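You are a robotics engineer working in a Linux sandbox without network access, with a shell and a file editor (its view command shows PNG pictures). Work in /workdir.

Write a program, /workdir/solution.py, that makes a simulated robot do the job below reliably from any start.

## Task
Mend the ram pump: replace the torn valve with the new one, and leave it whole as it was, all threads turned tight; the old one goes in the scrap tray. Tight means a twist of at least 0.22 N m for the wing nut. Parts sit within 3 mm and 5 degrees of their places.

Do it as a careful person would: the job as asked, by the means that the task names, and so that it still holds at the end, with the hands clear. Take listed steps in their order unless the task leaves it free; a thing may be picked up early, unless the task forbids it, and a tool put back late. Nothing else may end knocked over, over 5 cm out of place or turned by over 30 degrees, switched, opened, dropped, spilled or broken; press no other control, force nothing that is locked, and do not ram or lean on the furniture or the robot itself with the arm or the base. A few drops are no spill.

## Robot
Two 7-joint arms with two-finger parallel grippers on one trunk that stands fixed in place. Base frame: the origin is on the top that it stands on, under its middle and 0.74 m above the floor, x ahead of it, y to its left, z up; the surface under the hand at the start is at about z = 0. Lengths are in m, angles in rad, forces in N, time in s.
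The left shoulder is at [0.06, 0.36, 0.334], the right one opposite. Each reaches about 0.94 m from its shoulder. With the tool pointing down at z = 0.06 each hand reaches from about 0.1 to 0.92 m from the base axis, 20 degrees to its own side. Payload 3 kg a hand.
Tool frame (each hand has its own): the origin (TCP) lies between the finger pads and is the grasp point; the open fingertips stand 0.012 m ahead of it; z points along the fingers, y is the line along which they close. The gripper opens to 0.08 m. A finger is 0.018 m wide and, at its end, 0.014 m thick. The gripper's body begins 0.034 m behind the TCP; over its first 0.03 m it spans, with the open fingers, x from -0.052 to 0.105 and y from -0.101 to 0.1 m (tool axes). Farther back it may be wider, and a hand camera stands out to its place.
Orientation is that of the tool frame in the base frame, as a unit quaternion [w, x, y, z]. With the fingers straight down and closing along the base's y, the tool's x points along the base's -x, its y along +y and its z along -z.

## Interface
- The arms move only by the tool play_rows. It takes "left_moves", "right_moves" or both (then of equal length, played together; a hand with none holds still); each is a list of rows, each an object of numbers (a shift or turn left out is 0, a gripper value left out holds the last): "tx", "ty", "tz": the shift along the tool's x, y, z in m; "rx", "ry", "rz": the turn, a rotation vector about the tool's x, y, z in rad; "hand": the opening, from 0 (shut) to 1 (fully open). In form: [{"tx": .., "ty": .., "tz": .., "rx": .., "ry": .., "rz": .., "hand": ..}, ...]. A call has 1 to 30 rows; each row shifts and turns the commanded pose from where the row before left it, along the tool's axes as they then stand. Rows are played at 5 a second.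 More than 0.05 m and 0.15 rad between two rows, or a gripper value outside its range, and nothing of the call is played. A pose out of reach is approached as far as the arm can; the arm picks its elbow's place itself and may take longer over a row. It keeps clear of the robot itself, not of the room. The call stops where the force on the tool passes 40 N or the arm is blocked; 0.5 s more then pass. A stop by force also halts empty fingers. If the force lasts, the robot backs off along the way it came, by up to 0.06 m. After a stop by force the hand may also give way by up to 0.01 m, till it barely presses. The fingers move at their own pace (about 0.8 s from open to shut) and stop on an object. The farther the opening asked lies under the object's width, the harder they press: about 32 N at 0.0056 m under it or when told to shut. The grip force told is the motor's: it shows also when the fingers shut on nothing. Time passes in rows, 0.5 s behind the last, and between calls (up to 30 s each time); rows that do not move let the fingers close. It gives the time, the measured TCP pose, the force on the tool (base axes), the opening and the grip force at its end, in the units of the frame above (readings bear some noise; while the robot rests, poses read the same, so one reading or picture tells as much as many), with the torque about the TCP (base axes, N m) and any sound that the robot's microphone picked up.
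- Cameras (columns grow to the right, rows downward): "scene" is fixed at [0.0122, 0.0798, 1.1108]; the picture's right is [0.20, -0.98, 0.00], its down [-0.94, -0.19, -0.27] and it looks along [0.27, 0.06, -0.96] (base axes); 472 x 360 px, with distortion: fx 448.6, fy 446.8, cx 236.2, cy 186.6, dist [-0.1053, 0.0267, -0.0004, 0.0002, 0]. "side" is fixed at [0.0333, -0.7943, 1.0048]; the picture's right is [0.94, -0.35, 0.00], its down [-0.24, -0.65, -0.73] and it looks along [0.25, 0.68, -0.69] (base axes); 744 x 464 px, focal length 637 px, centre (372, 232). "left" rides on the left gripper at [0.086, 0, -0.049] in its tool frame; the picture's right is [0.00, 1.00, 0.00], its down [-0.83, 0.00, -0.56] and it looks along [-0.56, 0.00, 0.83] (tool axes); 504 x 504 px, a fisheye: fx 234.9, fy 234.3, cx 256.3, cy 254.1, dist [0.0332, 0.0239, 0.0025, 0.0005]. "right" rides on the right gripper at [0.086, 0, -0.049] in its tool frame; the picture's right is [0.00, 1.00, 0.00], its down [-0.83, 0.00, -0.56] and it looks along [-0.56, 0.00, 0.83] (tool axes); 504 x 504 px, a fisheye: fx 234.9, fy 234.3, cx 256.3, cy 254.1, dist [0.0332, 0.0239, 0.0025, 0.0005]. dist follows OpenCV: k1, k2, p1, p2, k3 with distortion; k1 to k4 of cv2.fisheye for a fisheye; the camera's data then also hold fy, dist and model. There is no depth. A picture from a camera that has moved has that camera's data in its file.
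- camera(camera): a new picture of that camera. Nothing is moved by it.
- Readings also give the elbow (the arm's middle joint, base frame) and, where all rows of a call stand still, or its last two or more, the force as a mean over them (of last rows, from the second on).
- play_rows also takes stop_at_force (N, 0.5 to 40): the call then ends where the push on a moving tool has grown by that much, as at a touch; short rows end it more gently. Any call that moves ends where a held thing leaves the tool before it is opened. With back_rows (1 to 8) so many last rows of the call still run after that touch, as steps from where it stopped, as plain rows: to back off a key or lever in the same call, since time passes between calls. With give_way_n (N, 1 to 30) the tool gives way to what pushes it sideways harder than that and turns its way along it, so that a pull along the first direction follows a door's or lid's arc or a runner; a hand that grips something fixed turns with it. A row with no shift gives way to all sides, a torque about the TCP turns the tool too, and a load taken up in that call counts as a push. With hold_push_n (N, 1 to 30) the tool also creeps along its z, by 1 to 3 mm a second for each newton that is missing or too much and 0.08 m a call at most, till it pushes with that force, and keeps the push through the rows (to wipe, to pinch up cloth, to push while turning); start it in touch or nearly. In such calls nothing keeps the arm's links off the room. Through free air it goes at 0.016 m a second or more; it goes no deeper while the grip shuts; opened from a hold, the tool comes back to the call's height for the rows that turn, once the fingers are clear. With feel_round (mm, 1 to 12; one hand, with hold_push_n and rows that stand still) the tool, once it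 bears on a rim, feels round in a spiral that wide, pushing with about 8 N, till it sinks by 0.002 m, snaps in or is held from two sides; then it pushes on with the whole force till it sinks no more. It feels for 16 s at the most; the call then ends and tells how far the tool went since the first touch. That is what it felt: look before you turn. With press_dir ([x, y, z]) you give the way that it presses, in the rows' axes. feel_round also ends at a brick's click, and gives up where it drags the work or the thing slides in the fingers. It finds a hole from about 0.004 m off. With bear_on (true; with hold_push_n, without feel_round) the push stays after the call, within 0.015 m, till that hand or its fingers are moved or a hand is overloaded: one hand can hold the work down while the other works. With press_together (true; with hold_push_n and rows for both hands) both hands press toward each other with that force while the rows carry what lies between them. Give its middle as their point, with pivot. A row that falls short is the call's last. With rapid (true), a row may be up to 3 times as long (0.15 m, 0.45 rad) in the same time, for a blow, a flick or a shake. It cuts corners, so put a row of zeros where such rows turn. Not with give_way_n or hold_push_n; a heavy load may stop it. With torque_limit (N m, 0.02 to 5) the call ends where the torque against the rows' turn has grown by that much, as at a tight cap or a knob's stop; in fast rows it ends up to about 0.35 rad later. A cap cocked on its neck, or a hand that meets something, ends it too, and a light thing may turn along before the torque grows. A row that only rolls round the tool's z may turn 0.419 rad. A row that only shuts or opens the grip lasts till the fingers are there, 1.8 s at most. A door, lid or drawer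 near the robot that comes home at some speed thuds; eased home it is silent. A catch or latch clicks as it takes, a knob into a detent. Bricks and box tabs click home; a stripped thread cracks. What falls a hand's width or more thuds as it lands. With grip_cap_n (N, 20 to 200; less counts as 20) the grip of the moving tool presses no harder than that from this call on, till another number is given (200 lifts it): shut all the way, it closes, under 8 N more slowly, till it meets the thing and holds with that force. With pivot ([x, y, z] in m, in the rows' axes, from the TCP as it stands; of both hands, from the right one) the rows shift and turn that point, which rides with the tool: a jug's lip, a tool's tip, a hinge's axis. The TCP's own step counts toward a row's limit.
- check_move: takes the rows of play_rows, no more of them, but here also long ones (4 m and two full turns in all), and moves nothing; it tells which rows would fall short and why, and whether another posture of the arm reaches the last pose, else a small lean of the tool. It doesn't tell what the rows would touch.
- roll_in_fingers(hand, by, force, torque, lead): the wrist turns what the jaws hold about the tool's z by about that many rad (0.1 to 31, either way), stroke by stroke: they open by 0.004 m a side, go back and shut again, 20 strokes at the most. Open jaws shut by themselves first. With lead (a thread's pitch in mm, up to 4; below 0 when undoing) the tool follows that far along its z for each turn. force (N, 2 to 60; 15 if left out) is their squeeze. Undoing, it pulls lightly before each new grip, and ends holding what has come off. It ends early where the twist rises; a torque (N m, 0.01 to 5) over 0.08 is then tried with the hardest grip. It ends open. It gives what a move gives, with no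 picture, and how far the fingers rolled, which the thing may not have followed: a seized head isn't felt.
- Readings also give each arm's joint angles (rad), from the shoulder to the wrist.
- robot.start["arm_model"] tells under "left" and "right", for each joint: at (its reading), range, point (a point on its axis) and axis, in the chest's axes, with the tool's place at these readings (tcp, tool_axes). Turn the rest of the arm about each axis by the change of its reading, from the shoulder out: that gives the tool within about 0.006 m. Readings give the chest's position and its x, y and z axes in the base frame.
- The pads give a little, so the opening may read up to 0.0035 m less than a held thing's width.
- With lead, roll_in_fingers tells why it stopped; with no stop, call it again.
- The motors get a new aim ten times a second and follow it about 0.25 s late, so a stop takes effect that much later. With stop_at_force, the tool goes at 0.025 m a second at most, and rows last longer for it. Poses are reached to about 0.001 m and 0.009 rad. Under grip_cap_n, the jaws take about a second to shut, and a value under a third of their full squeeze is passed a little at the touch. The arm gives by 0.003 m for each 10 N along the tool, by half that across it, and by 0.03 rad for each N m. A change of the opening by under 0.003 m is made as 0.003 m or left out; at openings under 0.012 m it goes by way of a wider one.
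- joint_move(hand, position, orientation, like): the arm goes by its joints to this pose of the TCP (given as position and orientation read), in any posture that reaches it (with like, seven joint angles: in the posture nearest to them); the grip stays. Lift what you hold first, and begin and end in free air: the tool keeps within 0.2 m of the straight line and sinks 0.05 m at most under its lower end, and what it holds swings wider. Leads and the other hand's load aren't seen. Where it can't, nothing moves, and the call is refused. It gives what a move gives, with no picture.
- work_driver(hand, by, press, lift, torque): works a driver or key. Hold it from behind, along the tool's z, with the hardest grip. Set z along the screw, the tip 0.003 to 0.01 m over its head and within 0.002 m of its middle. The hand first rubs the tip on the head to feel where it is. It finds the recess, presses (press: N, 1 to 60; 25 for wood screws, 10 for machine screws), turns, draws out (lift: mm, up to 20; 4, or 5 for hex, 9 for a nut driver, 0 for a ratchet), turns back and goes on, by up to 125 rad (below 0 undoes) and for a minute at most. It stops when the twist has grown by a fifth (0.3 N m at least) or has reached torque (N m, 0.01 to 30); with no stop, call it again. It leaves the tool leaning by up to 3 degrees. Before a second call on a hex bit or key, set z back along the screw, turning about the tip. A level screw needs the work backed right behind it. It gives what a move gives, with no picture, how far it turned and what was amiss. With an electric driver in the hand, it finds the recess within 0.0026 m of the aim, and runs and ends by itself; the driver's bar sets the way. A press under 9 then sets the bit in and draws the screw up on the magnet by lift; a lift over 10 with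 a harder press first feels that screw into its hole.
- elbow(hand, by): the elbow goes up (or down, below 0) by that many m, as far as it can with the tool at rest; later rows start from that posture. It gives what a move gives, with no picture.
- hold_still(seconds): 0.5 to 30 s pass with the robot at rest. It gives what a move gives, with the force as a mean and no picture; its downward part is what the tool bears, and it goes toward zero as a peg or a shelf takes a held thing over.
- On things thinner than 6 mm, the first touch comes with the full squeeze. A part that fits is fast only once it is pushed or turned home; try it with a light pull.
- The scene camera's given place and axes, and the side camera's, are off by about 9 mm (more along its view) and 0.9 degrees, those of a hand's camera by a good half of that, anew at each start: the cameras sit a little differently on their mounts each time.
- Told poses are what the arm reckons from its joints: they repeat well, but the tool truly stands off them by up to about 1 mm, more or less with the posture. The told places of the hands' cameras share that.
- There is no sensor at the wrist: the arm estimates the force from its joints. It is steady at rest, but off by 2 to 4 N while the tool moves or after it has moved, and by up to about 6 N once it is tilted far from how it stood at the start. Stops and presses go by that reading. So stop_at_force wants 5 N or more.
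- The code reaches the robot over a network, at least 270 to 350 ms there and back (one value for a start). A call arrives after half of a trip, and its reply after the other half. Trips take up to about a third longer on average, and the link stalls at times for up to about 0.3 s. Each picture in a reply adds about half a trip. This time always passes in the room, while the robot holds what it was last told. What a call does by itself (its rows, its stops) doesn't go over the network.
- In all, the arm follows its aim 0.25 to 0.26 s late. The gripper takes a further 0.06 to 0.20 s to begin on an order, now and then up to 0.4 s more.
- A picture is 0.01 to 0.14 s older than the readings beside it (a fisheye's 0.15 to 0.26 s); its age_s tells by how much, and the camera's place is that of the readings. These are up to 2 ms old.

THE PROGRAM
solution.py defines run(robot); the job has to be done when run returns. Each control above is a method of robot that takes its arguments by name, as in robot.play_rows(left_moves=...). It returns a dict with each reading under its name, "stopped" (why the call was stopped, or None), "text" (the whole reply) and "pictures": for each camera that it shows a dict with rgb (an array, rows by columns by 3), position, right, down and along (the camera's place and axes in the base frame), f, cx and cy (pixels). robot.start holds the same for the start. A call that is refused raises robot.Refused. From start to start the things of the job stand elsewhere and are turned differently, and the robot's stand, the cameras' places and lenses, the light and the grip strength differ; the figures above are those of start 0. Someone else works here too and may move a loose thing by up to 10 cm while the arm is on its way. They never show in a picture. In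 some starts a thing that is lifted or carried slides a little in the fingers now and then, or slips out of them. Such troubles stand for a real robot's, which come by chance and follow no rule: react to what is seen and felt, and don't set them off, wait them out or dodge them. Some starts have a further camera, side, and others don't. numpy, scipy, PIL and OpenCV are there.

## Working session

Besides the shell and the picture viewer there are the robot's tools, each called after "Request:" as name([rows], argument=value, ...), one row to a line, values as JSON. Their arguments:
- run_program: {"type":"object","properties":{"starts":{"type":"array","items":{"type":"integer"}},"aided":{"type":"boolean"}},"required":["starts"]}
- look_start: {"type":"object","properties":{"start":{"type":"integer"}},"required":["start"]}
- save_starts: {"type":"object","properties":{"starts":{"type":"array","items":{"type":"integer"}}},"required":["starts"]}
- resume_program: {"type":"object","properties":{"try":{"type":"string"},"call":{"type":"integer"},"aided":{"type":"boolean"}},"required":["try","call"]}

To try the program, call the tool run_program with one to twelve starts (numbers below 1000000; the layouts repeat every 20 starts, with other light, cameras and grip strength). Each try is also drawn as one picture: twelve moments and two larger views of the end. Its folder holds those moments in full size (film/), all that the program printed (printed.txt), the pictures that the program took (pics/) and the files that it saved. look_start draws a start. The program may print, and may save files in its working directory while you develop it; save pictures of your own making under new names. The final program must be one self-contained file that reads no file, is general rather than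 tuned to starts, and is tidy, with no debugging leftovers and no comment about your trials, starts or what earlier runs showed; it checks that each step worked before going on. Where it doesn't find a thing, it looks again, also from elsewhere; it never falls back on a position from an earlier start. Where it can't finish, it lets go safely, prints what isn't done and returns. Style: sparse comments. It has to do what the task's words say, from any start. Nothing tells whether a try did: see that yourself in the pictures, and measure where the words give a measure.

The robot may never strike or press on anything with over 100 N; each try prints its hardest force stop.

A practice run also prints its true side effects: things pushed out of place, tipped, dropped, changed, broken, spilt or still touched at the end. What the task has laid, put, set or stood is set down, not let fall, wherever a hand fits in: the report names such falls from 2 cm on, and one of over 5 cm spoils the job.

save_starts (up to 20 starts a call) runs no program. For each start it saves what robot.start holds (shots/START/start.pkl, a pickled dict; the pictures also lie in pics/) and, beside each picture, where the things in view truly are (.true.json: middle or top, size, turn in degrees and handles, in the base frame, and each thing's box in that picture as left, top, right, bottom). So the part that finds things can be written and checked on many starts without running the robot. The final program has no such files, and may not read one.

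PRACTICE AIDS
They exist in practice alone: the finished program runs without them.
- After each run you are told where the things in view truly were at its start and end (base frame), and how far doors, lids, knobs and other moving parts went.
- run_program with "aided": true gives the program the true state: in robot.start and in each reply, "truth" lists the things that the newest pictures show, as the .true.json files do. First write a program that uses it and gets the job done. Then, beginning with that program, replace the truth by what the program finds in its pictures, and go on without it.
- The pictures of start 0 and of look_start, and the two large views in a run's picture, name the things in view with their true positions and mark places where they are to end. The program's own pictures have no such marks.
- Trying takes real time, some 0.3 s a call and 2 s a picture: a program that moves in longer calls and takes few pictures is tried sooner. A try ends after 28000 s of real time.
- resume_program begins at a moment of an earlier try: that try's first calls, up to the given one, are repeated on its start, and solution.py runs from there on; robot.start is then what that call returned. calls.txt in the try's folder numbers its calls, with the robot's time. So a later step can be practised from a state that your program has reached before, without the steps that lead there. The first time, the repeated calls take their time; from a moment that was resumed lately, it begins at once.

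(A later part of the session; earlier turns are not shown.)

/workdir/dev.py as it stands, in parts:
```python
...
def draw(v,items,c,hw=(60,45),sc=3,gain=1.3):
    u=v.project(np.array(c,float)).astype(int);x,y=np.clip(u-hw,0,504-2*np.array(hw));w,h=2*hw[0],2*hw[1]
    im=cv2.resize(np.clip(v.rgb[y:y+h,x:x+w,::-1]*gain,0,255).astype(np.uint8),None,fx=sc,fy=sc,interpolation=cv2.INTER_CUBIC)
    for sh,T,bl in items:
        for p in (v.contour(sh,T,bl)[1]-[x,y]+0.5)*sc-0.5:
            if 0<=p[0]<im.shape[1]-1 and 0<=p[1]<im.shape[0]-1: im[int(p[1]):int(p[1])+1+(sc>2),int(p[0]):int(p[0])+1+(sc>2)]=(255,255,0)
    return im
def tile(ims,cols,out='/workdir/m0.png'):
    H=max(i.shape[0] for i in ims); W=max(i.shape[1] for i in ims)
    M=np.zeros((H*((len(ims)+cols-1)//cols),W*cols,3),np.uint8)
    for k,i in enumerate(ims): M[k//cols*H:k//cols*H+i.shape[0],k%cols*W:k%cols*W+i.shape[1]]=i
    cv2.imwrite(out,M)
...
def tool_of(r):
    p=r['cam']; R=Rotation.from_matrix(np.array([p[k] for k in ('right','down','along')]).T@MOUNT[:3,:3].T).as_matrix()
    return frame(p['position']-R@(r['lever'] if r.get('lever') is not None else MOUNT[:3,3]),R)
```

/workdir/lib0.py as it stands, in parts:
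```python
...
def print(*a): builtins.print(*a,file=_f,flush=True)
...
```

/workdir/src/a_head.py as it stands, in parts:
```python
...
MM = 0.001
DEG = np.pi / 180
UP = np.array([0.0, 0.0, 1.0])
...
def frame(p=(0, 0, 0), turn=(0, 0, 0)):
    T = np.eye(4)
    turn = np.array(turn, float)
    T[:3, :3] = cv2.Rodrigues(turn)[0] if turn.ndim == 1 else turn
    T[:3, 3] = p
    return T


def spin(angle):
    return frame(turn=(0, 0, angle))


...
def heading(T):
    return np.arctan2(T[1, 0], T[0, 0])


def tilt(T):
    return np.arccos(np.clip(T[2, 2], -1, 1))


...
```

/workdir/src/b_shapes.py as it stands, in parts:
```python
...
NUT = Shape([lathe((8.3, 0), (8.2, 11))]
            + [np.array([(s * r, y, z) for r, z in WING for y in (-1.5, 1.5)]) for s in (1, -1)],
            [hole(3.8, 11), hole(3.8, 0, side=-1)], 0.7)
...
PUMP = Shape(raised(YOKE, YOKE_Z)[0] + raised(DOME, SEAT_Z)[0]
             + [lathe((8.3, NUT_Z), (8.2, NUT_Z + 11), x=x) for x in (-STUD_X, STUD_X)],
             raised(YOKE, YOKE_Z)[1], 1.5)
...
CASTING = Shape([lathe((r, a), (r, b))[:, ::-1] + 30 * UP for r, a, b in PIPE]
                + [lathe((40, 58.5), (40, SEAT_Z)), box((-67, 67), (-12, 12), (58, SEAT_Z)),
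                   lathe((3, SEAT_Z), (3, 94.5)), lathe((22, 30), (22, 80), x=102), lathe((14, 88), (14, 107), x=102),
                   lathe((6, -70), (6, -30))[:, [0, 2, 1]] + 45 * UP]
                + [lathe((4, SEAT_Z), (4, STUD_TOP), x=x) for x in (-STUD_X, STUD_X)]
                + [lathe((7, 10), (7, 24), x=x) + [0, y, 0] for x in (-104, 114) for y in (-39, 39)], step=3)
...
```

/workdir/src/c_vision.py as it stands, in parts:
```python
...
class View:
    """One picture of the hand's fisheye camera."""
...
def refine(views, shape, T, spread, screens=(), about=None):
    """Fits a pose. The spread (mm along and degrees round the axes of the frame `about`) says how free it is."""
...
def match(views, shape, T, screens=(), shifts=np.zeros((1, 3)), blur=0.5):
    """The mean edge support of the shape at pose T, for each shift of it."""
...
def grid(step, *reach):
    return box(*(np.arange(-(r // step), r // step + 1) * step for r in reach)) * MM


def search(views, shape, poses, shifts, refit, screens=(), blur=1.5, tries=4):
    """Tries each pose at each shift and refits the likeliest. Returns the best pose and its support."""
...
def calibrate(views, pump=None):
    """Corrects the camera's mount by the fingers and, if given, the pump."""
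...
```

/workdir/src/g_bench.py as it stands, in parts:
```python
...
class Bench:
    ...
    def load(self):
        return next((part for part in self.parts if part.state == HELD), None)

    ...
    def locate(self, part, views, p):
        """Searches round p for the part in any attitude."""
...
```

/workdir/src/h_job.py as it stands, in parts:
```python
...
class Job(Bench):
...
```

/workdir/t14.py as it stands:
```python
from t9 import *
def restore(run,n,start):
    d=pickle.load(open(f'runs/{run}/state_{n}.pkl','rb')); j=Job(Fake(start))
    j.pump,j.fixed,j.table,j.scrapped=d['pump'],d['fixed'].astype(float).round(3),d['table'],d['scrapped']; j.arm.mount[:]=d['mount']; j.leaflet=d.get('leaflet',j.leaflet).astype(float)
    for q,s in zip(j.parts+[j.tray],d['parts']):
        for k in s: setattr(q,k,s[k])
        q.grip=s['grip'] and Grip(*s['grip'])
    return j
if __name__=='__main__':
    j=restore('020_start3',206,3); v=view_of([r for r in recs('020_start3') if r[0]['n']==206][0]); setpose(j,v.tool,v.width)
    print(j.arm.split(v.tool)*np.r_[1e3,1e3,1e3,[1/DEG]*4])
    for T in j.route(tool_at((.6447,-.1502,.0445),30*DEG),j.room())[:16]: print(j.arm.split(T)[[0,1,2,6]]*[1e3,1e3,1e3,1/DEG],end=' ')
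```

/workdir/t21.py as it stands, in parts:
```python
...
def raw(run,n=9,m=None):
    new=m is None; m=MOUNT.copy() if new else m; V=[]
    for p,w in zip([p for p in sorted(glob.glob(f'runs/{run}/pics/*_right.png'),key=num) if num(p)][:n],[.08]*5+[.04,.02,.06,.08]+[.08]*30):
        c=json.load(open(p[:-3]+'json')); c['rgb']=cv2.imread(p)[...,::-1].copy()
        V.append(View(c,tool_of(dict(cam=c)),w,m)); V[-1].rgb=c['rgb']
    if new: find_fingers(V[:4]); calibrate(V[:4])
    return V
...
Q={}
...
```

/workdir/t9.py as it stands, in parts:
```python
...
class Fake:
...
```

View /workdir/runs/069_start406/film.png

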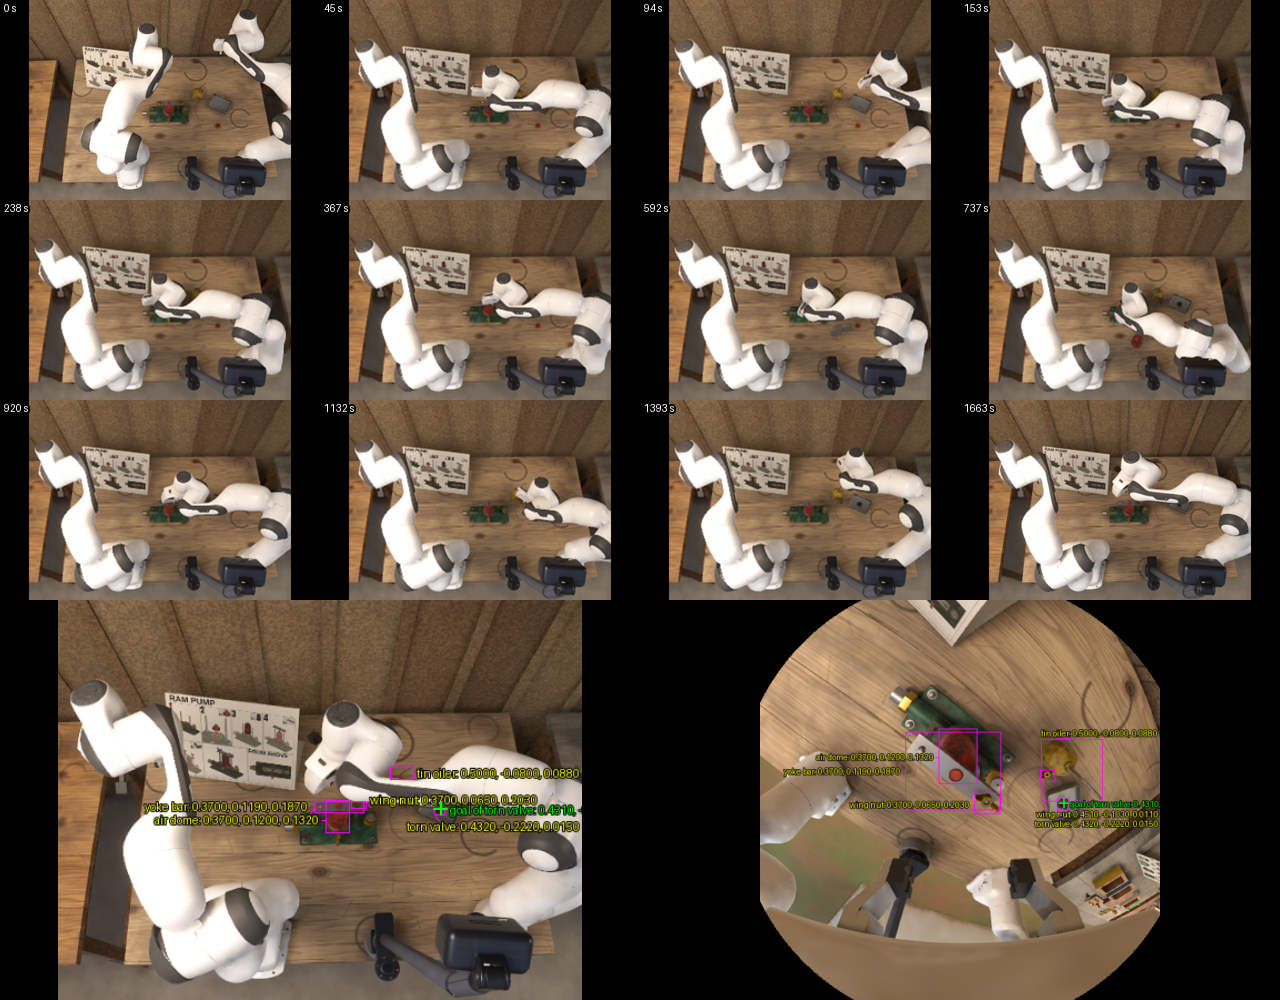

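```bash
cd /workdir && cat tl.py; python tl.py 069_start406 | tail -120; ls runs/069_start406 | head; ls runs/069_start406/pics | wc -l
```

```text
import json,glob,sys,os,numpy as np
R='runs/'+sys.argv[1]; lo,hi=(int(a) for a in sys.argv[2:4]) if len(sys.argv)>2 else (0,9999)
cams=[(int(l.split()[0]),float(l.split()[1])) for l in open(R+'/calls.txt') if 'camera' in l]
num=lambda p:int(os.path.basename(p).split('_')[0])
last=None;out=[]
for p,(n,s) in zip([p for p in sorted(glob.glob(R+'/pics/*_right.json'),key=num) if num(p)],cams):
    if not lo<=n<=hi: continue
    d=json.load(open(p))
    Rm=np.array([d[k] for k in('right','down','along')]).T@np.array([[0,1,0],[-0.8271,0,-0.562],[-0.562,0,0.8271]])
    t=np.array(d['position'])-Rm@[0.0861,0,-0.0489]
    if last is None or np.linalg.norm(t-last)>(0.02 if len(sys.argv)<=2 else 0): out.append('%d/p%d@%d(%d %d %d)'%(n,num(p),s,*(t*1e3)))
    last=t
print(' '.join(out))
6/p7@8(319 -220 420) 9/p11@12(280 81 419) 12/p15@19(399 119 420) 15/p19@23(420 -199 418) 19/p24@30(376 119 378) 23/p29@34(373 120 270) 35/p44@52(374 120 380) 39/p49@62(309 -173 254) 43/p54@67(308 -174 276) 56/p70@85(432 -225 309) 74/p93@117(368 174 252) 85/p106@134(370 174 207) 199/p235@305(358 -120 45) 205/p242@315(360 -119 65) 211/p248@324(369 65 250) 221/p259@341(370 65 206) 341/p387@522(390 -390 45) 347/p393@531(390 -390 65) 361/p408@552(370 119 228) 367/p415@562(255 -89 44) 389/p438@595(369 120 179) 396/p445@606(179 75 121) 403/p452@616(180 74 143) 420/p470@641(370 120 126) 426/p476@650(432 -224 93) 430/p480@654(430 -224 64) 442/p493@672(430 -221 119) 462/p514@702(284 -194 119) 465/p517@706(285 -194 64) 471/p523@717(284 -194 44) 480/p532@730(369 119 127) 488/p541@742(370 120 89) 492/p545@747(370 120 129) 503/p556@766(180 75 192) 506/p559@769(180 74 137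) 515/p569@783(179 75 117) 524/p578@796(370 120 181) 536/p590@811(370 119 203) 544/p599@821(254 -89 113) 547/p602@824(255 -89 58) 556/p611@838(255 -90 38) 562/p617@848(369 119 227) 570/p626@875(369 118 194) 574/p630@880(369 117 234) 581/p637@889(389 -390 115) 584/p640@892(389 -389 59) 593/p649@906(389 -390 39) 603/p660@924(370 63 228) 712/p772@1085(360 -119 116) 718/p778@1093(360 -120 139) 726/p786@1103(359 -119 174) 750/p811@1137(486 -90 213) 767/p828@1170(320 -219 419) 770/p831@1174(281 80 421) 773/p834@1181(400 120 420) 776/p837@1185(420 -199 420) 780/p842@1192(308 -175 139) 799/p861@1225(447 -103 214) 803/p865@1230(447 -102 174) 808/p870@1236(446 -102 213) 812/p874@1241(446 -102 175) 817/p879@1251(434 -194 153) 831/p894@1269(435 -195 174) 836/p899@1279(444 -242 140) 853/p916@1308(370 174 332) 869/p933@1334(480 -72 215) 885/p949@1358(515 -63 215) 901/p965@1382(510 -105 213) 917/p982@1408(391 116 218) 934/p999@1435(398 -170 439) 937/p1002@1440(360 129 440) 940/p1005@1447(480 170 440) 943/p1008@1452(500 -150 440) 947/p1012@1457(509 -63 214) 963/p1029@1482(512 -98 213) 979/p1045@1506(477 -86 213) 996/p1062@1532(350 -299 390) 999/p1065@1537(308 0 389) 1002/p1068@1544(430 40 390) 1005/p1072@1548(450 -279 390) 1009/p1076@1555(512 -98 213) 1028/p1095@1589(479 -93 213) 1044/p1111@1613(507 -57 214) 1060/p1128@1638(390 126 239) 1064/p1132@1644(390 126 217)
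calls.txt
film
film.png
pics
printed.txt
solution.py
386
```

```bash
cd /workdir && cat src/z_dev.py; cat t21.py | head -70; cat build.sh
```

```text
# ======================= development harness (never shipped) =======================
import pickle as _pk, time as _tm, traceback as _tb, builtins as _bi, os as _os, json as _js
_f = open('log.txt', 'w'); _rec = open('rec.bin', 'wb'); _S = dict(n=0, depth=0, truth={}, clock=0, job=None, pics=0, step=0, q=0, trouble=0)
_CFG = _js.load(open('/workdir/cfg.json')) if _os.path.exists('/workdir/cfg.json') else {}
np.set_printoptions(precision=1, suppress=True, linewidth=250)
def _log(*a): _bi.print('%4d %4.0f' % (_S['n'], _S['clock']), ' ' * _S['depth'], *a, file=_f, flush=True)
def _p(T): return 'None' if T is None else '(%.1f %.1f %.1f y%.0f t%.1f)' % (*(T[:3, 3] * 1e3), heading(T) / DEG, tilt(T) / DEG)
def _h(T): return 'held(%.1f %.1f %.1f lean %.1f %.1f)' % (*(T[:3, 3] * 1e3), np.arctan2(T[0, 2], -T[2, 2]) / DEG, np.arcsin(T[1, 2]) / DEG)
_NAMES = {'wing nut': 'wing nut', 'yoke': 'yoke bar', 'air dome': 'air dome', 'torn valve': 'torn', 'new valve': 'new valve', 'scrap tray': 'scrap tray'}
def _true(part, T):
    c = [t for t in _S.get('now') or [] if _NAMES[part.name] in t['name'] and 'centre' in t]
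    if not c or T is None: return ''
    mid = apply(T, (0, 0, part.shape.points[:, 2].max() / 2)); t = min(c, key=lambda t: norm(mid - t['centre']))
    return 'TRUE-est %s tilt %s/%.0f' % ((np.array(t['centre']) - mid) * 1e3, t.get('tilt'), tilt(T) / DEG)
print = lambda *a: _log('PRINT', *a) if not str(a[0]).startswith('Trying') else None
def _tool_of(r):
    p = r['cam']; R = Rotation.from_matrix(np.array([p[k] for k in ('right', 'down', 'along')]).T @ MOUNT[:3, :3].T).as_matrix()
    return frame(p['position'] - R @ (r['lever'] if r.get('lever') is not None else MOUNT[:3, 3]), R)
class _Stop(Exception): pass
class _Proxy:
    def __init__(s, r): s.r = r; s.start = r.start; s.Refused = r.Refused
    def __getattr__(s, name):
        def call(**k):
            _S['n'] += 1; r = getattr(s.r, name)(**k); _S['clock'] = r.get('clock', _S['clock'])
            if name == 'camera':
                _S['now'] = r.get('truth'); p = dict(r['pictures'][k['camera']]); p.pop('rgb'); j = _S['job']
                _pk.dump(dict(lever=np.linalg.lstsq(j.arm.levers[:, :6], j.arm.levers[:, 6], rcond=None)[0][:3] if len(j.arm.levers) > 3 else None, n=_S['n'], cam=p, truth=r.get('truth'), width=j.arm.width, mount=j.arm.mount.copy(), pump=j.pump, tray=j.tray.pose,
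                              parts=[(q.name, q.pose, q.held, q.state) for q in j.parts], stack=[f.name for f in _tb.extract_stack()][-9:]), _rec); _rec.flush()
                for t in r.get('truth') or []:
                    if t['name'] in ('tin oiler', 'leaflet', 'scrap tray', 'new valve'):
                        c = np.array(t.get('centre', t.get('top'))); o = _S['truth'].get(t['name']); _S['truth'][t['name']] = c
                        if o is not None and norm(o - c) > 0.004 and (t['name'] != 'new valve' or j.fresh.held is None and j.fresh.last_hold is None): _log('!! MOVED', t['name'], o * 1e3, c * 1e3)
            elif name == 'joint_move': _log('!! UNWIND', (np.array(r['right_joint angles']) * 100).astype(int), r['stopped'])
            elif name == 'play_rows':
                extra = [l for l in r['text'].split('\n') if l and not l.startswith(('left', 'right', 'chest', 'clock', 'truth'))]
                o = {a: b for a, b in k.items() if 'moves' not in a}
                extra = [e for e in extra if not e.startswith('stops so far')]
                if r['stopped'] or o or any('sound' in e or 'hear' in e or 'short' in e for e in extra):
                    _log('.', o, 'z%.1f' % (r['right_position'][2] * 1e3), 'F', r['right_force'], 'Mz', r['right_moment'][2], 'w', r['right_width'], ' | '.join(extra).replace('(right hand): the force on the tool changed by as much as was asked', 'TOUCH').split('; the commanded')[0][:200])
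            return r
        return call
def _wrap(name, show=None, enter=False):
    f = getattr(Job, name, None)
    if f is None: return
    def g(self, *a, **k):
        part = a[0] if a and isinstance(a[0], Part) else None
        if enter: _log('>', name, part.name if part else ''); _S['depth'] += 1
        try: r = f(self, *a, **k)
        except Trouble as e:
            if not getattr(e, 'seen', 0):
                _log('!! TROUBLE in', name, ':', str(e)[:130], '| q%.2f tool' % _S['q'], _p(self.arm.pose), 'w', self.arm.width, (self.arm.read('joint angles') * 100).astype(int)); e.seen = 1; _S['trouble'] += 1
                if _S['trouble'] > _CFG.get('troubles', 6): raise _Stop()
            raise
        finally: _S['depth'] -= enter
        if show and (name != 'choose' or r): _log(name, show(self, part, r))
        return r
    setattr(Job, name, g)
for _n in ('take_off', 'pick_up', 'fit', 'discard', 'recover', 'screw', 'tighten', 'drag'): _wrap(_n, None, True)
_wrap('park', lambda j, p, r: _p(p.pose), True)
_wrap('hunt', lambda j, p, r: '%s %s %s' % (_p(p.pose), p.state, _true(p, p.pose)), True)
_wrap('locate', lambda j, p, r: '%s q%.2f at %s %s' % (r is not None, _S['q'], _p(_S['T']), _true(p, _S['T'])))
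_wrap('seen_on_pump', lambda j, p, r: '%s q%.2f' % (r, _S['q']))
_wrap('confirm', lambda j, p, r: '%s q%.2f %s' % (p.name, _S['q'], _true(p, p.pose)))
_wrap('find_pump', lambda j, p, r: '%s mount %s fingers %.2f' % (_p(j.pump), (j.arm.mount - MOUNT)[:3, 3] * 1e3, np.mean([_match([v], finger_lines(v.width), v.tool, None)[0] for v in r])))
_wrap('chart_leaflet', lambda j, p, r: 'q%.2f %s' % (_S['q'], _p(_S['T'])))
_wrap('choose', lambda j, p, r: (r or '') and '%s open %.0f db %.1f' % (j.arm.split(r.pose) * np.r_[1e3, 1e3, 1e3, [1 / DEG] * 4], r.grip.opening * 1e3, r.drawback))
_wrap('check_hold', lambda j, p, r: '%s q%.2f alt %.2f %s %s w%.1f %s' % (_h(p.held), _S['m'], _S['q'], _h(inv(j.arm.pose) @ _S['T']), 'ok' if p.straight else 'CROOKED', j.arm.width * 1e3, _true(p, j.arm.pose @ p.held)))
_wrap('close_on', lambda j, p, r: 'w%.1f g%.0f F%s' % (j.arm.width * 1e3, j.arm.read('grip_force'), j.arm.read('force')))
_wrap('see_nut', lambda j, p, r: 'h%.2f y%.1f q%.2f %s' % (r * 1e3, heading(p.pose) / DEG, _S['q'], _true(p, p.pose)))
_wrap('is_free', lambda j, p, r: '%s F%s' % (r, j.arm.read('force')))
_wrap('wrench', lambda j, p, r: '%s y%.1f h%.2f' % (r, heading(p.pose) / DEG, (p.pose - p.home)[2, 3] * 1e3))
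_wrap('lower_home', lambda j, p, r: 'off home %s F%s' % (((j.arm.pose @ p.held)[:3, 3] - p.home[:3, 3]) * 1e3, j.arm.read('force')))
_search, _match = search, match
def search(*a, **k):
    m = _S.get('m'); r = _search(*a, **k); _S['T'], _S['q'] = r; _S['m'] = m; return r
def match(*a, **k):
    r = _match(*a, **k); _S['m'] = r[0]; return r
_init, _advance, _stock, _travel = Job.__init__, Job.advance, Job.take_stock, Job.travel
_KEYS = ('pose', 'home', 'held', 'last_hold', 'last_place', 'state', 'straight', 'mishaps')
def _new(self, robot):
    _init(self, robot); _S['job'] = self
    _S['rng'] = np.random.default_rng([_CFG.get('seed', 0), int(robot.start['pictures']['scene']['rgb'].sum())] if 'state' not in _CFG else _CFG.get('seed', 0))
def _adv(self):
    _S['step'] += 1
    if _S['step'] > _CFG.get('last', 999): raise _Stop()
    _log('J', (self.arm.read('joint angles') * 100).astype(int))
    if self.stocked: _pk.dump(dict(pump=self.pump, fixed=self.fixed.astype(np.float16), leaflet=self.leaflet.astype(np.float16), table=self.table, mount=self.arm.mount, offsets=self.arm.offsets, levers=self.arm.levers, scrapped=self.scrapped, tight=self.tight,
                  parts=[{k: getattr(q, k) for k in _KEYS} | {'grip': q.grip and tuple(q.grip)} for q in self.parts + [self.tray]]), open('state_%d.pkl' % _S['n'], 'wb'))
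    return _advance(self)
def _st(self):
    if 'state' not in _CFG: return _stock(self)
    self.stocked = True; d = _pk.load(open(_CFG['state'], 'rb')); _S['n'] = int(_CFG['state'].split('_')[-1][:-4])
    self.pump, self.fixed, self.table, self.arm.offsets, self.scrapped, self.tight = d['pump'], d['fixed'].astype(float).round(3), d['table'], d['offsets'], d['scrapped'], d['tight']; self.arm.mount[:] = d['mount']
    self.leaflet = d.get('leaflet', self.leaflet).astype(float)
    self.arm.levers = d.get('levers', np.vstack([np.eye(3, 7, 3), 99 * np.c_[np.eye(3, 6), MOUNT[:3, 3]]]))
    for q, s in zip(self.parts + [self.tray], d['parts']):
        for k in _KEYS: setattr(q, k, s[k])
        q.grip = s['grip'] and (q.grips[0] if s['grip'] == tuple(q.grips[0]) else Grip(*s['grip']))
    import glob
    base = _CFG.get('base', _os.path.dirname(_CFG['state'])); f = open(base + '/rec.bin', 'rb'); self.first_views = []
    for name in sorted(p for p in glob.glob(base + '/pics/*_right.png') if '/000' not in p)[:4]:
        r = _pk.load(f); self.first_views.append(View(dict(r['cam'], rgb=cv2.imread(name)[..., ::-1].copy()), _tool_of(r), r['width'], self.arm.mount))
    if 'then' in _CFG: exec(open(_CFG['then']).read(), dict(globals(), self=self))
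def _tv(self, goal, within=2 * MM):
    part = self.load
    if part and apart(self.arm.pose[:3, 3], goal[:3, 3]) > 0.12 and (self.off_pump(self.arm.pose[:3, 3]) == 0 or self.off_pump(goal[:3, 3]) == 0):
        key = (self.parts.index(part), self.scrapped)
        if key not in _S.setdefault('dropped', set()) and part.name in _CFG.get('which', part.name) and _S['rng'].random() < _CFG.get('drop', 0):
            poses = self.route(goal, self.room()) or [goal]; poses = self.arm.path(self.arm.pose, poses, 0.02)[1:]
            ok = [k for k, T in enumerate(poses) if _CFG.get('near', [0, 1])[0] <= apart(T[:3, 3], self.pump[:3, 3]) <= _CFG.get('near', [0, 1])[1]] or [len(poses) // 2]
            k = ok[_S['rng'].integers(len(ok))]; rows = self.arm.rows([self.arm.pose] + poses[:k + 3]); rows[max(k - 2, 0)]['hand'] = min(1, (self.arm.width + 0.012) / 0.08)
            _S['dropped'].add(key); self.arm.must(rows); self.arm.grip(0); _S['trouble'] -= 1
            _log('INJECTED drop', part.name, _p(poses[k])); raise Trouble('injected')
        _S['dropped'].add(key)
    _travel(self, goal, within)
Job.__init__, Job.advance, Job.take_stock, Job.travel = _new, _adv, _st, _tv
_run = run
def run(robot):
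    t0 = _tm.process_time()
    try: _run(_Proxy(robot))
    except _Stop: _log('STOPPED by harness')
    except Exception: _log(_tb.format_exc()); raise
    _log('END cpu %.0f' % (_tm.process_time() - t0))
import os; os.environ['OMP_NUM_THREADS']=os.environ['OPENBLAS_NUM_THREADS']='1'
import dev, json
from t16 import *
from multiprocessing import Pool
cv2.setNumThreads(1)
num=lambda p:int(os.path.basename(p).split('_')[0])
def truth(n):
    for f in glob.glob(f'shots/{n%20}/pics/*.true.json'):
        d=json.load(open(f)); d=d if isinstance(d,list) else d.get('things',d)
        for t in d:
            if t['name']=='leaflet': return t
def raw(run,n=9,m=None):
    new=m is None; m=MOUNT.copy() if new else m; V=[]
    for p,w in zip([p for p in sorted(glob.glob(f'runs/{run}/pics/*_right.png'),key=num) if num(p)][:n],[.08]*5+[.04,.02,.06,.08]+[.08]*30):
        c=json.load(open(p[:-3]+'json')); c['rgb']=cv2.imread(p)[...,::-1].copy()
        V.append(View(c,tool_of(dict(cam=c)),w,m)); V[-1].rgb=c['rgb']
    if new: find_fingers(V[:4]); calibrate(V[:4])
    return V
def cached(run):
    f=f'/tmp/mount_{run}.npy'
    if not os.path.exists(f):
        V=raw(run); np.save(f,V[0].mount); return V
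    return raw(run,m=np.load(f))
Q={}
_s=dev.search
def spy(*a,**k):
    r=_s(*a,**k); Q['q']=r[1]; Q['T']=r[0]; Q['T0']=a[2][len(a[2])//2]; return r
dev.search=spy
def one(run):
    V=cached(run); t=TR[int(run.split('start')[1])%20]; out=[]
    for views in (V,V[:4]):
        t0=time.time(); find_leaflet(views,CELLS[60:240:7,::7].reshape(-1,3))
        out+=[Q['q'],apart(Q['T'][:3,3],t['centre'])*1e3,abs(wrap(heading(Q['T'])-(t['yaw']+90)*DEG))/DEG,apart(Q['T0'][:3,3],t['centre'])*1e3,abs(wrap(heading(Q['T0'])-(t['yaw']+90)*DEG))/DEG,time.time()-t0]
    return out
TR={}
for r in [f'047_start{s}' for s in range(200,212)]+[f'048_start{s}' for s in range(212,219)]+['049_start219']:
    TR[int(r[-3:])%20]=([t for x in recs(r) for t in x[0]['truth'] or [] if t['name']=='leaflet'] or [dict(centre=[9,9,9],yaw=0)])[0]
RUNS=[os.path.basename(r) for k in ('047','048','049','050','052','053','059','060','064') for r in sorted(glob.glob(f'runs/{k}_*'))]
if __name__=='__main__':
    with Pool(os.cpu_count()) as p: A=np.array(p.map(one,RUNS))
    np.set_printoptions(precision=2); print(len(A),os.cpu_count()); print(np.percentile(A,[0,10,50,90,100],axis=0))
    for r,a in zip(RUNS,A):
        if a[1]>14 or a[0]<.35: print(r,a[:5])
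    print('4 views: wrong',(A[:,7]>20).sum(),'best wrong q',A[A[:,7]>20,6].max(initial=0),'right but weak',((A[:,7]<20)&(A[:,6]<.35)).sum())
#!/bin/sh
cd /workdir
cat src/[a-y]_*.py > solution.py
[ "$1" = final ] || cat src/z_dev.py >> solution.py
python3 -c "import solution" && rm -f log.txt rec.bin; wc -l solution.py
```

```bash
cd /workdir && cat > mont.py <<'E'
import sys,cv2,numpy as np,glob
run=sys.argv[1]; nums=[int(a) for a in sys.argv[3:]]
ims=[]
for n in nums:
    im=cv2.imread(f'runs/{run}/pics/{n:03d}_right.png')[:400,30:480].copy(); cv2.putText(im,str(n),(5,20),0,.7,(255,255,255),2); ims.append(im)
while len(ims)%4: ims.append(ims[0]*0)
cv2.imwrite(sys.argv[2],np.vstack([np.hstack(ims[i:i+4]) for i in range(0,len(ims),4)]))
E
python mont.py 069_start406 /tmp/m1.png 778 786 811 828 861 865 870 874; python tl.py 069_start406 712 870; cat t16.py | head -40; cat dev.py | head -20
```

```text
712/p772@1085(360 -119 116) 718/p778@1093(360 -120 139) 722/p782@1098(360 -120 140) 726/p786@1103(359 -119 174) 730/p790@1108(360 -119 174) 734/p794@1118(359 -120 180) 738/p798@1123(360 -120 179) 742/p802@1128(360 -120 179) 746/p807@1133(359 -120 180) 750/p811@1137(486 -90 213) 754/p815@1143(485 -89 214) 758/p819@1148(486 -90 213) 762/p823@1153(485 -90 213) 767/p828@1170(320 -219 419) 770/p831@1174(281 80 421) 773/p834@1181(400 120 420) 776/p837@1185(420 -199 420) 780/p842@1192(308 -175 139) 784/p846@1197(307 -174 139) 788/p850@1202(308 -174 139) 792/p854@1207(308 -174 139) 799/p861@1225(447 -103 214) 803/p865@1230(447 -102 174) 808/p870@1236(446 -102 213) 812/p874@1241(446 -102 175) 817/p879@1251(434 -194 153) 823/p886@1259(435 -194 154) 827/p890@1264(435 -194 139) 831/p894@1269(435 -195 174) 836/p899@1279(444 -242 140) 840/p903@1284(444 -242 139) 844/p907@1289(444 -242 139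) 848/p911@1294(442 -242 140) 853/p916@1308(370 174 332) 857/p920@1312(369 174 331) 861/p924@1317(369 174 331) 865/p928@1322(371 174 332) 869/p933@1334(480 -72 215)
from t14 import *
import sys
def stock(run,n=13):
    R=recs(run); V=[view_of(r,R[9][0]['mount']) for r in R[:n]]; j=Job(Fake(0)); j.pump=R[9][0]['pump']; j.table=j.pump[2,3]
    T={t['name']:t for v in V for t in v.truth}
    return j,V,T
def cm(h): return cv2.applyColorMap((np.clip(h/.3,0,1)**.5*255).astype(np.uint8),cv2.COLORMAP_TURBO)
if __name__=='__main__':
  ims=[]
  for n in (0,6,10,11,9,4):
    j,V,T=stock('023_start%d'%n); j.chart(V[:9])
    for h in (carve(V[:9]),j.fixed):
        im=cm(h)
        for k in ('ram scrap','scrap tray','tin oiler','leaflet'):
            if k in T: cv2.drawMarker(im,tuple(int(c) for c in cell(pos(T[k]))[::-1]),(255,255,255),0,8)
        ims.append(im[::-1,::-1])
  tile(ims,4)
import glob,pickle,sys,time
src=''.join(open(f).read() for f in sorted(glob.glob('/workdir/src/[a-y]_*.py')))
exec(compile(src,'main','exec'))
np.set_printoptions(precision=2,suppress=True,linewidth=200)
def load(run,mount=None):
    mount=MOUNT.copy() if mount is None else mount;out={}
    for r in pickle.load(open(f'/workdir/runs/{run}/rec.pkl','rb')):
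        r['cam']['rgb']=cv2.imdecode(r['png'],1); v=View(r['cam'],r['read']['right_width'],mount); v.truth=r['truth'];v.read=r['read'];v.rgb=r['cam']['rgb'];out[r['tag']]=v
    return out
def truths(V): return {t['name']:t for v in V.values() for t in v.truth}
def pos(t): return np.array(t.get('centre',t.get('top')))
def draw(v,items,c,hw=(60,45),sc=3,gain=1.3):
    u=v.project(np.array(c,float)).astype(int);x,y=np.clip(u-hw,0,504-2*np.array(hw));w,h=2*hw[0],2*hw[1]
    im=cv2.resize(np.clip(v.rgb[y:y+h,x:x+w,::-1]*gain,0,255).astype(np.uint8),None,fx=sc,fy=sc,interpolation=cv2.INTER_CUBIC)
    for sh,T,bl in items:
        for p in (v.contour(sh,T,bl)[1]-[x,y]+0.5)*sc-0.5:
            if 0<=p[0]<im.shape[1]-1 and 0<=p[1]<im.shape[0]-1: im[int(p[1]):int(p[1])+1+(sc>2),int(p[0]):int(p[0])+1+(sc>2)]=(255,255,0)
    return im
def tile(ims,cols,out='/workdir/m0.png'):
    H=max(i.shape[0] for i in ims); W=max(i.shape[1] for i in ims)
```

View /tmp/m1.png

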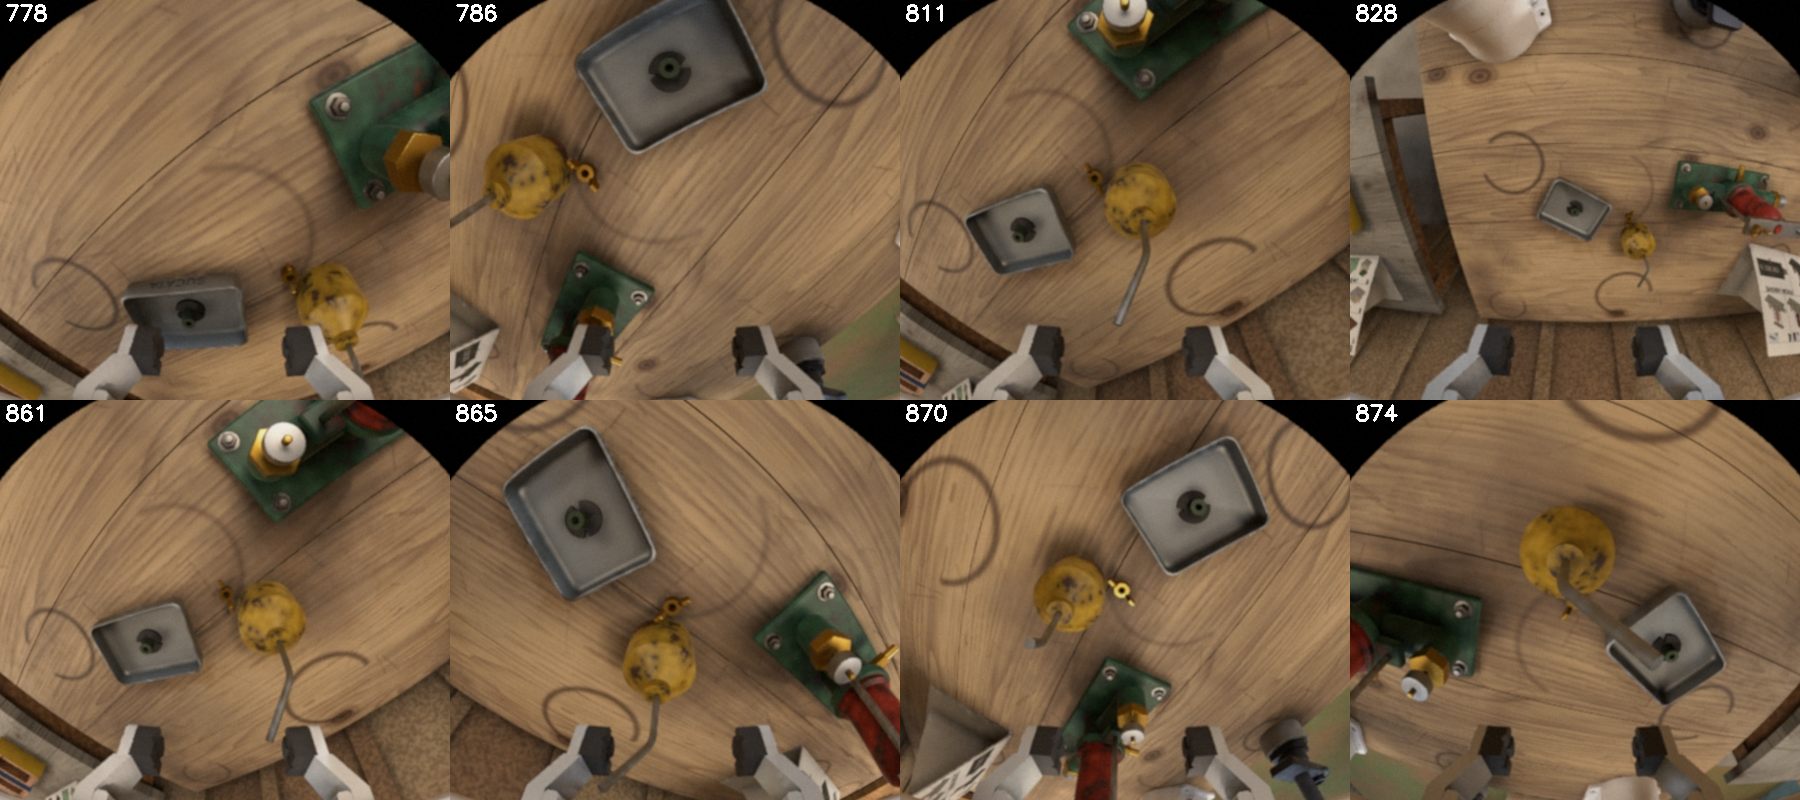

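```bash
cd /workdir && cat t14.py | head -40; cat > t23.py <<'E'
from t21 import *
def view(run,n,w,m):
    p=f'runs/{run}/pics/{n:03d}_right.png'; c=json.load(open(p[:-3]+'json')); c['rgb']=cv2.imread(p)[...,::-1].copy()
    v=View(c,tool_of(dict(cam=c)),w,m); v.rgb=c['rgb']; return v
def job(run):
    V=raw(run); close=V[-4:-1]; spot=np.r_[V[5].tool[:2,3],0]
    pump,_=search(close, PUMP, [frame(spot, a * UP) for a in np.arange(0, 180, 4) * DEG], grid(2, 16, 16, 0),lambda T: refine(close, PUMP, T, (4, 4, 3, 0, 0, 3)), blur=3, tries=2)
    pump=calibrate(V,calibrate(V,pump)); j=Job(Fake(0)); j.pump=max((pump, pump @ spin(np.pi)),key=lambda T: match(V, CASTING, T, [(PUMP, T)], blur=1)[0]); j.table=pump[2,3]
    j.arm.mount=V[0].mount
    return j,V
if __name__=='__main__':
    run='069_start406'; j,V=job(run); m=V[0].mount
    for nums,p in (((861,865,870,874),(447,-103)),((811,815,819,823),(486,-90)),((786,790,794,798,802,807),(447,-103))):
        C=[view(run,n,.056,m) for n in nums]
        T=j.locate(j.nuts[0],C,np.r_[np.array(p)*MM,j.table]); T=Q['T']
        print(Q['q'],T[:3,3]*1e3,heading(T)/DEG,tilt(T)/DEG,[round(match([v],NUT,T)[0],2) for v in C])
        T=refine(C,NUT,frame((.451,-.103,j.table),162*DEG*UP),(3,3,0,0,0,4))
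        print('  true',match(C,NUT,T),T[:3,3]*1e3,heading(T)/DEG,[round(match([v],NUT,T)[0],2) for v in C])
        if nums[0]==861: tile([draw(v,[(NUT,t,())],T[:3,3],(35,30),6) for t in (Q['T'],T) for v in C],4)
E
python t23.py
```

```text
from t9 import *
def restore(run,n,start):
    d=pickle.load(open(f'runs/{run}/state_{n}.pkl','rb')); j=Job(Fake(start))
    j.pump,j.fixed,j.table,j.scrapped=d['pump'],d['fixed'].astype(float).round(3),d['table'],d['scrapped']; j.arm.mount[:]=d['mount']; j.leaflet=d.get('leaflet',j.leaflet).astype(float)
    for q,s in zip(j.parts+[j.tray],d['parts']):
        for k in s: setattr(q,k,s[k])
        q.grip=s['grip'] and Grip(*s['grip'])
    return j
if __name__=='__main__':
    j=restore('020_start3',206,3); v=view_of([r for r in recs('020_start3') if r[0]['n']==206][0]); setpose(j,v.tool,v.width)
    print(j.arm.split(v.tool)*np.r_[1e3,1e3,1e3,[1/DEG]*4])
    for T in j.route(tool_at((.6447,-.1502,.0445),30*DEG),j.room())[:16]: print(j.arm.split(T)[[0,1,2,6]]*[1e3,1e3,1e3,1/DEG],end=' ')
0.3793269012435309 [ 452. -103.    1.] 161.66553897289512 0.6196858245085651 [np.float64(0.5), np.float64(0.47), np.float64(0.47), np.float64(0.05)]
  true [0.] [ 451. -103.   -0.] 161.61538597788837 [np.float64(0.5), np.float64(0.48), np.float64(0.47), np.float64(0.06)]
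0.23447835932735983 [ 476. -107.   10.] 120.40546155172859 89.92615259613942 [np.float64(0.3), np.float64(0.22), np.float64(0.18), np.float64(0.2)]
  true [0.] [ 451. -103.   -0.] 161.22029361081786 [np.float64(0.5), np.float64(0.56), np.float64(0.47), np.float64(0.12)]
0.5427235041633537 [ 452. -103.    1.] 161.71583028835138 0.24602590698134225 [np.float64(0.5), np.float64(0.65), np.float64(0.64), np.float64(0.5), np.float64(0.41), np.float64(0.36)]
  true [1.] [ 452. -103.   -0.] 161.65830380345284 [np.float64(0.51), np.float64(0.65), np.float64(0.64), np.float64(0.51), np.float64(0.4), np.float64(0.35)]
```

View /workdir/m0.png

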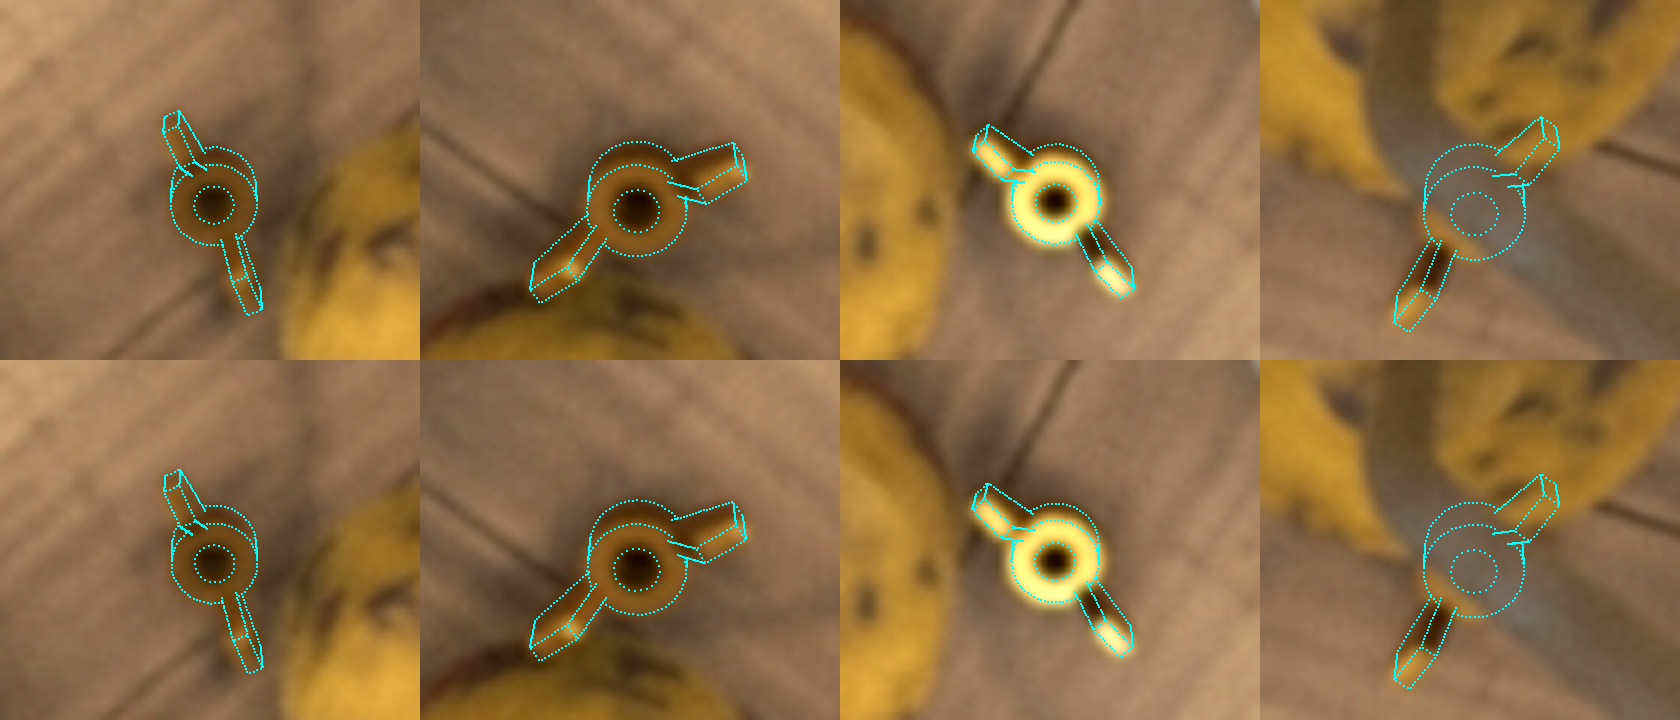

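```bash
cd /workdir && cat t9.py | head -40; ls runs | sed 's/_start.*//' | uniq -c | tr '\n' ' '; grep -h "locate" runs/0[3-6]*/log.txt | awk '{print $4, $5}' | sort | uniq -c | tr '\n' ';'; nproc
```

```text
from dev import *
np.set_printoptions(precision=0,suppress=True,linewidth=220)
class Fake:
    def __init__(s,n): s.start=pickle.load(open(f'shots/{n}/start.pkl','rb'))
    def check_move(s,**k): assert len(k['right_moves'])<=30; return {}
def setpose(j,T,w):
    j.arm.state=dict(j.arm.state,right_position=T[:3,3],right_orientation=np.roll(Rotation.from_matrix(T[:3,:3]).as_quat(),1),right_width=w)
def job(run,n):
    R=recs(run); k=[i for i,r in enumerate(R) if 'take_stock' not in r[0]['stack']][0]; m=R[k][0]['mount']; V=[view_of(r,m) for r in R[:k]]
    j=Job(Fake(n)); p=R[k][0]['pump']; sc=[match(V[:9],CASTING,T,[(PUMP,T)],blur=1)[0] for T in (p,p@spin(np.pi))]
    p=(p,p@spin(np.pi))[int(np.argmax(sc))]; print(run,np.round(np.array(sc)*100),round(heading(p)/DEG),end=' ')
    j.find_pump=lambda:(setattr(j,'pump',p),V[:9])[1]
    def hunt(part,views):
        part.pose=R[k][0]['tray'] if part is j.tray else R[k][0]['parts'][5][1]; part.state=ASTRAY
        import itertools as it
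        print('rank',[i for i,q in enumerate(it.islice(j.leads(part,views),2)) if apart(q,part.pose[:3,3])<.02] if 0 else '',end='')
        return V[9:] if part is j.tray else []
    j.hunt=hunt; j.take_stock(); return j
if __name__=='__main__':
  ims=[]
  for n in (1,2,3,4,6,9,10,11):
    j=job('019_start%d'%n,n); ways=[]; t0=time.time()
    for part in (*j.nuts[::-1],j.yoke,j.dome,j.torn):
        part.grip=part.grips[0]; T=tool_at(apply(part.pose,part.grip.height*UP),j.pump_yaw(part)); part.held=inv(T)@part.pose; part.state=HELD
        setpose(j,shifted(T,(part.lead+.012+(.0075 if part in j.nuts else 0))*UP),part.grip.span)
        if part is j.torn: opts=[Option(T,part.grip,4*abs(x)) for x in (0,-.025,.025) for T in j.stances(part,apply(j.tray.pose,(x,0,.004)))]
        else: opts=[Option(T,part.grip,6*tilt(T@part.held)+c) for pl,c in j.parking(part,T[:3,3]) for T in j.stances(part,pl)]
        g=j.choose(opts,part).pose; r=j.route(shifted(g,.03*UP),j.room()); ways.append(np.array([T[:3,3] for T in r]))
        print(round(norm(j.arm.split(g)[3:6])/DEG),'z%d'%(ways[-1][:,2].max()*1e3),end=', ')
        part.pose=g@part.held;part.held=None;part.state=PARKED
    o=j.choose([*j.holds(j.fresh),*j.pinches(j.fresh)],j.fresh); print('fresh',o and round(o.drawback,1),'%.0fs'%(time.time()-t0))
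    im=cv2.applyColorMap((np.clip(j.room().heights/.3,0,1)**.5*255).astype(np.uint8),cv2.COLORMAP_TURBO)
    for w in ways: cv2.polylines(im,[np.stack(cell(w)[::-1],1).astype(np.int32)],False,(255,255,255))
    ims.append(im[::-1,::-1])
  tile(ims,4)
      1 002       1 003       1 004       1 005       1 006       1 007       1 008       1 009       1 010       6 012       1 013       1 014      12 015       3 016       1 017       1 018      10 019       6 020       1 021       6 022       8 023       1 024       1 025      10 026       1 027       1 028       1 029       1 030       1 031       1 032       1 033      12 035       1 036       1 037       1 038       1 039      12 040       1 041       1 042       1 043      12 044      12 045       1 046      12 047      12 048      12 049      12 050       3 051      12 052      12 053       2 054       1 055       1 056       1 057       1 058      12 059      12 060       1 061       1 062       1 063      12 064       1 065       8 066       1 067       1 068      12 069       3 False q0.00;      1 False q0.01;      1 False q0.02;      4 False q0.03;      4 False q0.04;      7 False q0.05;      5 False q0.06;      3 False q0.07;      4 False q0.08;      7 False q0.09;      8 False q0.10;      4 False q0.11;      5 False q0.12;      5 False q0.13;      3 False q0.14;      8 False q0.15;      4 False q0.16;      4 False q0.17;      4 False q0.18;     11 False q0.19;      7 False q0.20;      4 False q0.21;      3 False q0.22;      3 False q0.23;      1 False q0.24;      2 False q0.25;      1 False q0.26;      2 False q0.30;      1 False q0.34;      2 False q0.36;      2 False q0.37;      1 False q0.38;      5 False q0.39;      4 False q0.40;      1 False q0.41;      1 True q0.44;      1 True q0.45;      2 True q0.46;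      1 True q0.49;      1 True q0.50;      2 True q0.51;      1 True q0.52;      5 True q0.53;      5 True q0.54;      8 True q0.55;     11 True q0.56;     16 True q0.57;     16 True q0.58;      9 True q0.59;     24 True q0.60;     25 True q0.61;     12 True q0.62;      9 True q0.63;     10 True q0.64;      4 True q0.65;      4 True q0.66;      1 True q0.68;      4 True q0.69;      4 True q0.70;      6 True q0.71;      1 True q0.72;      3 True q0.73;      4 True q0.74;      7 True q0.75;     10 True q0.76;     21 True q0.77;      9 True q0.78;     18 True q0.79;     11 True q0.80;     20 True q0.81;     26 True q0.82;     26 True q0.83;     22 True q0.84;     24 True q0.85;     20 True q0.86;     12 True q0.87;      1 True q0.88;      1 True q0.90;2
```

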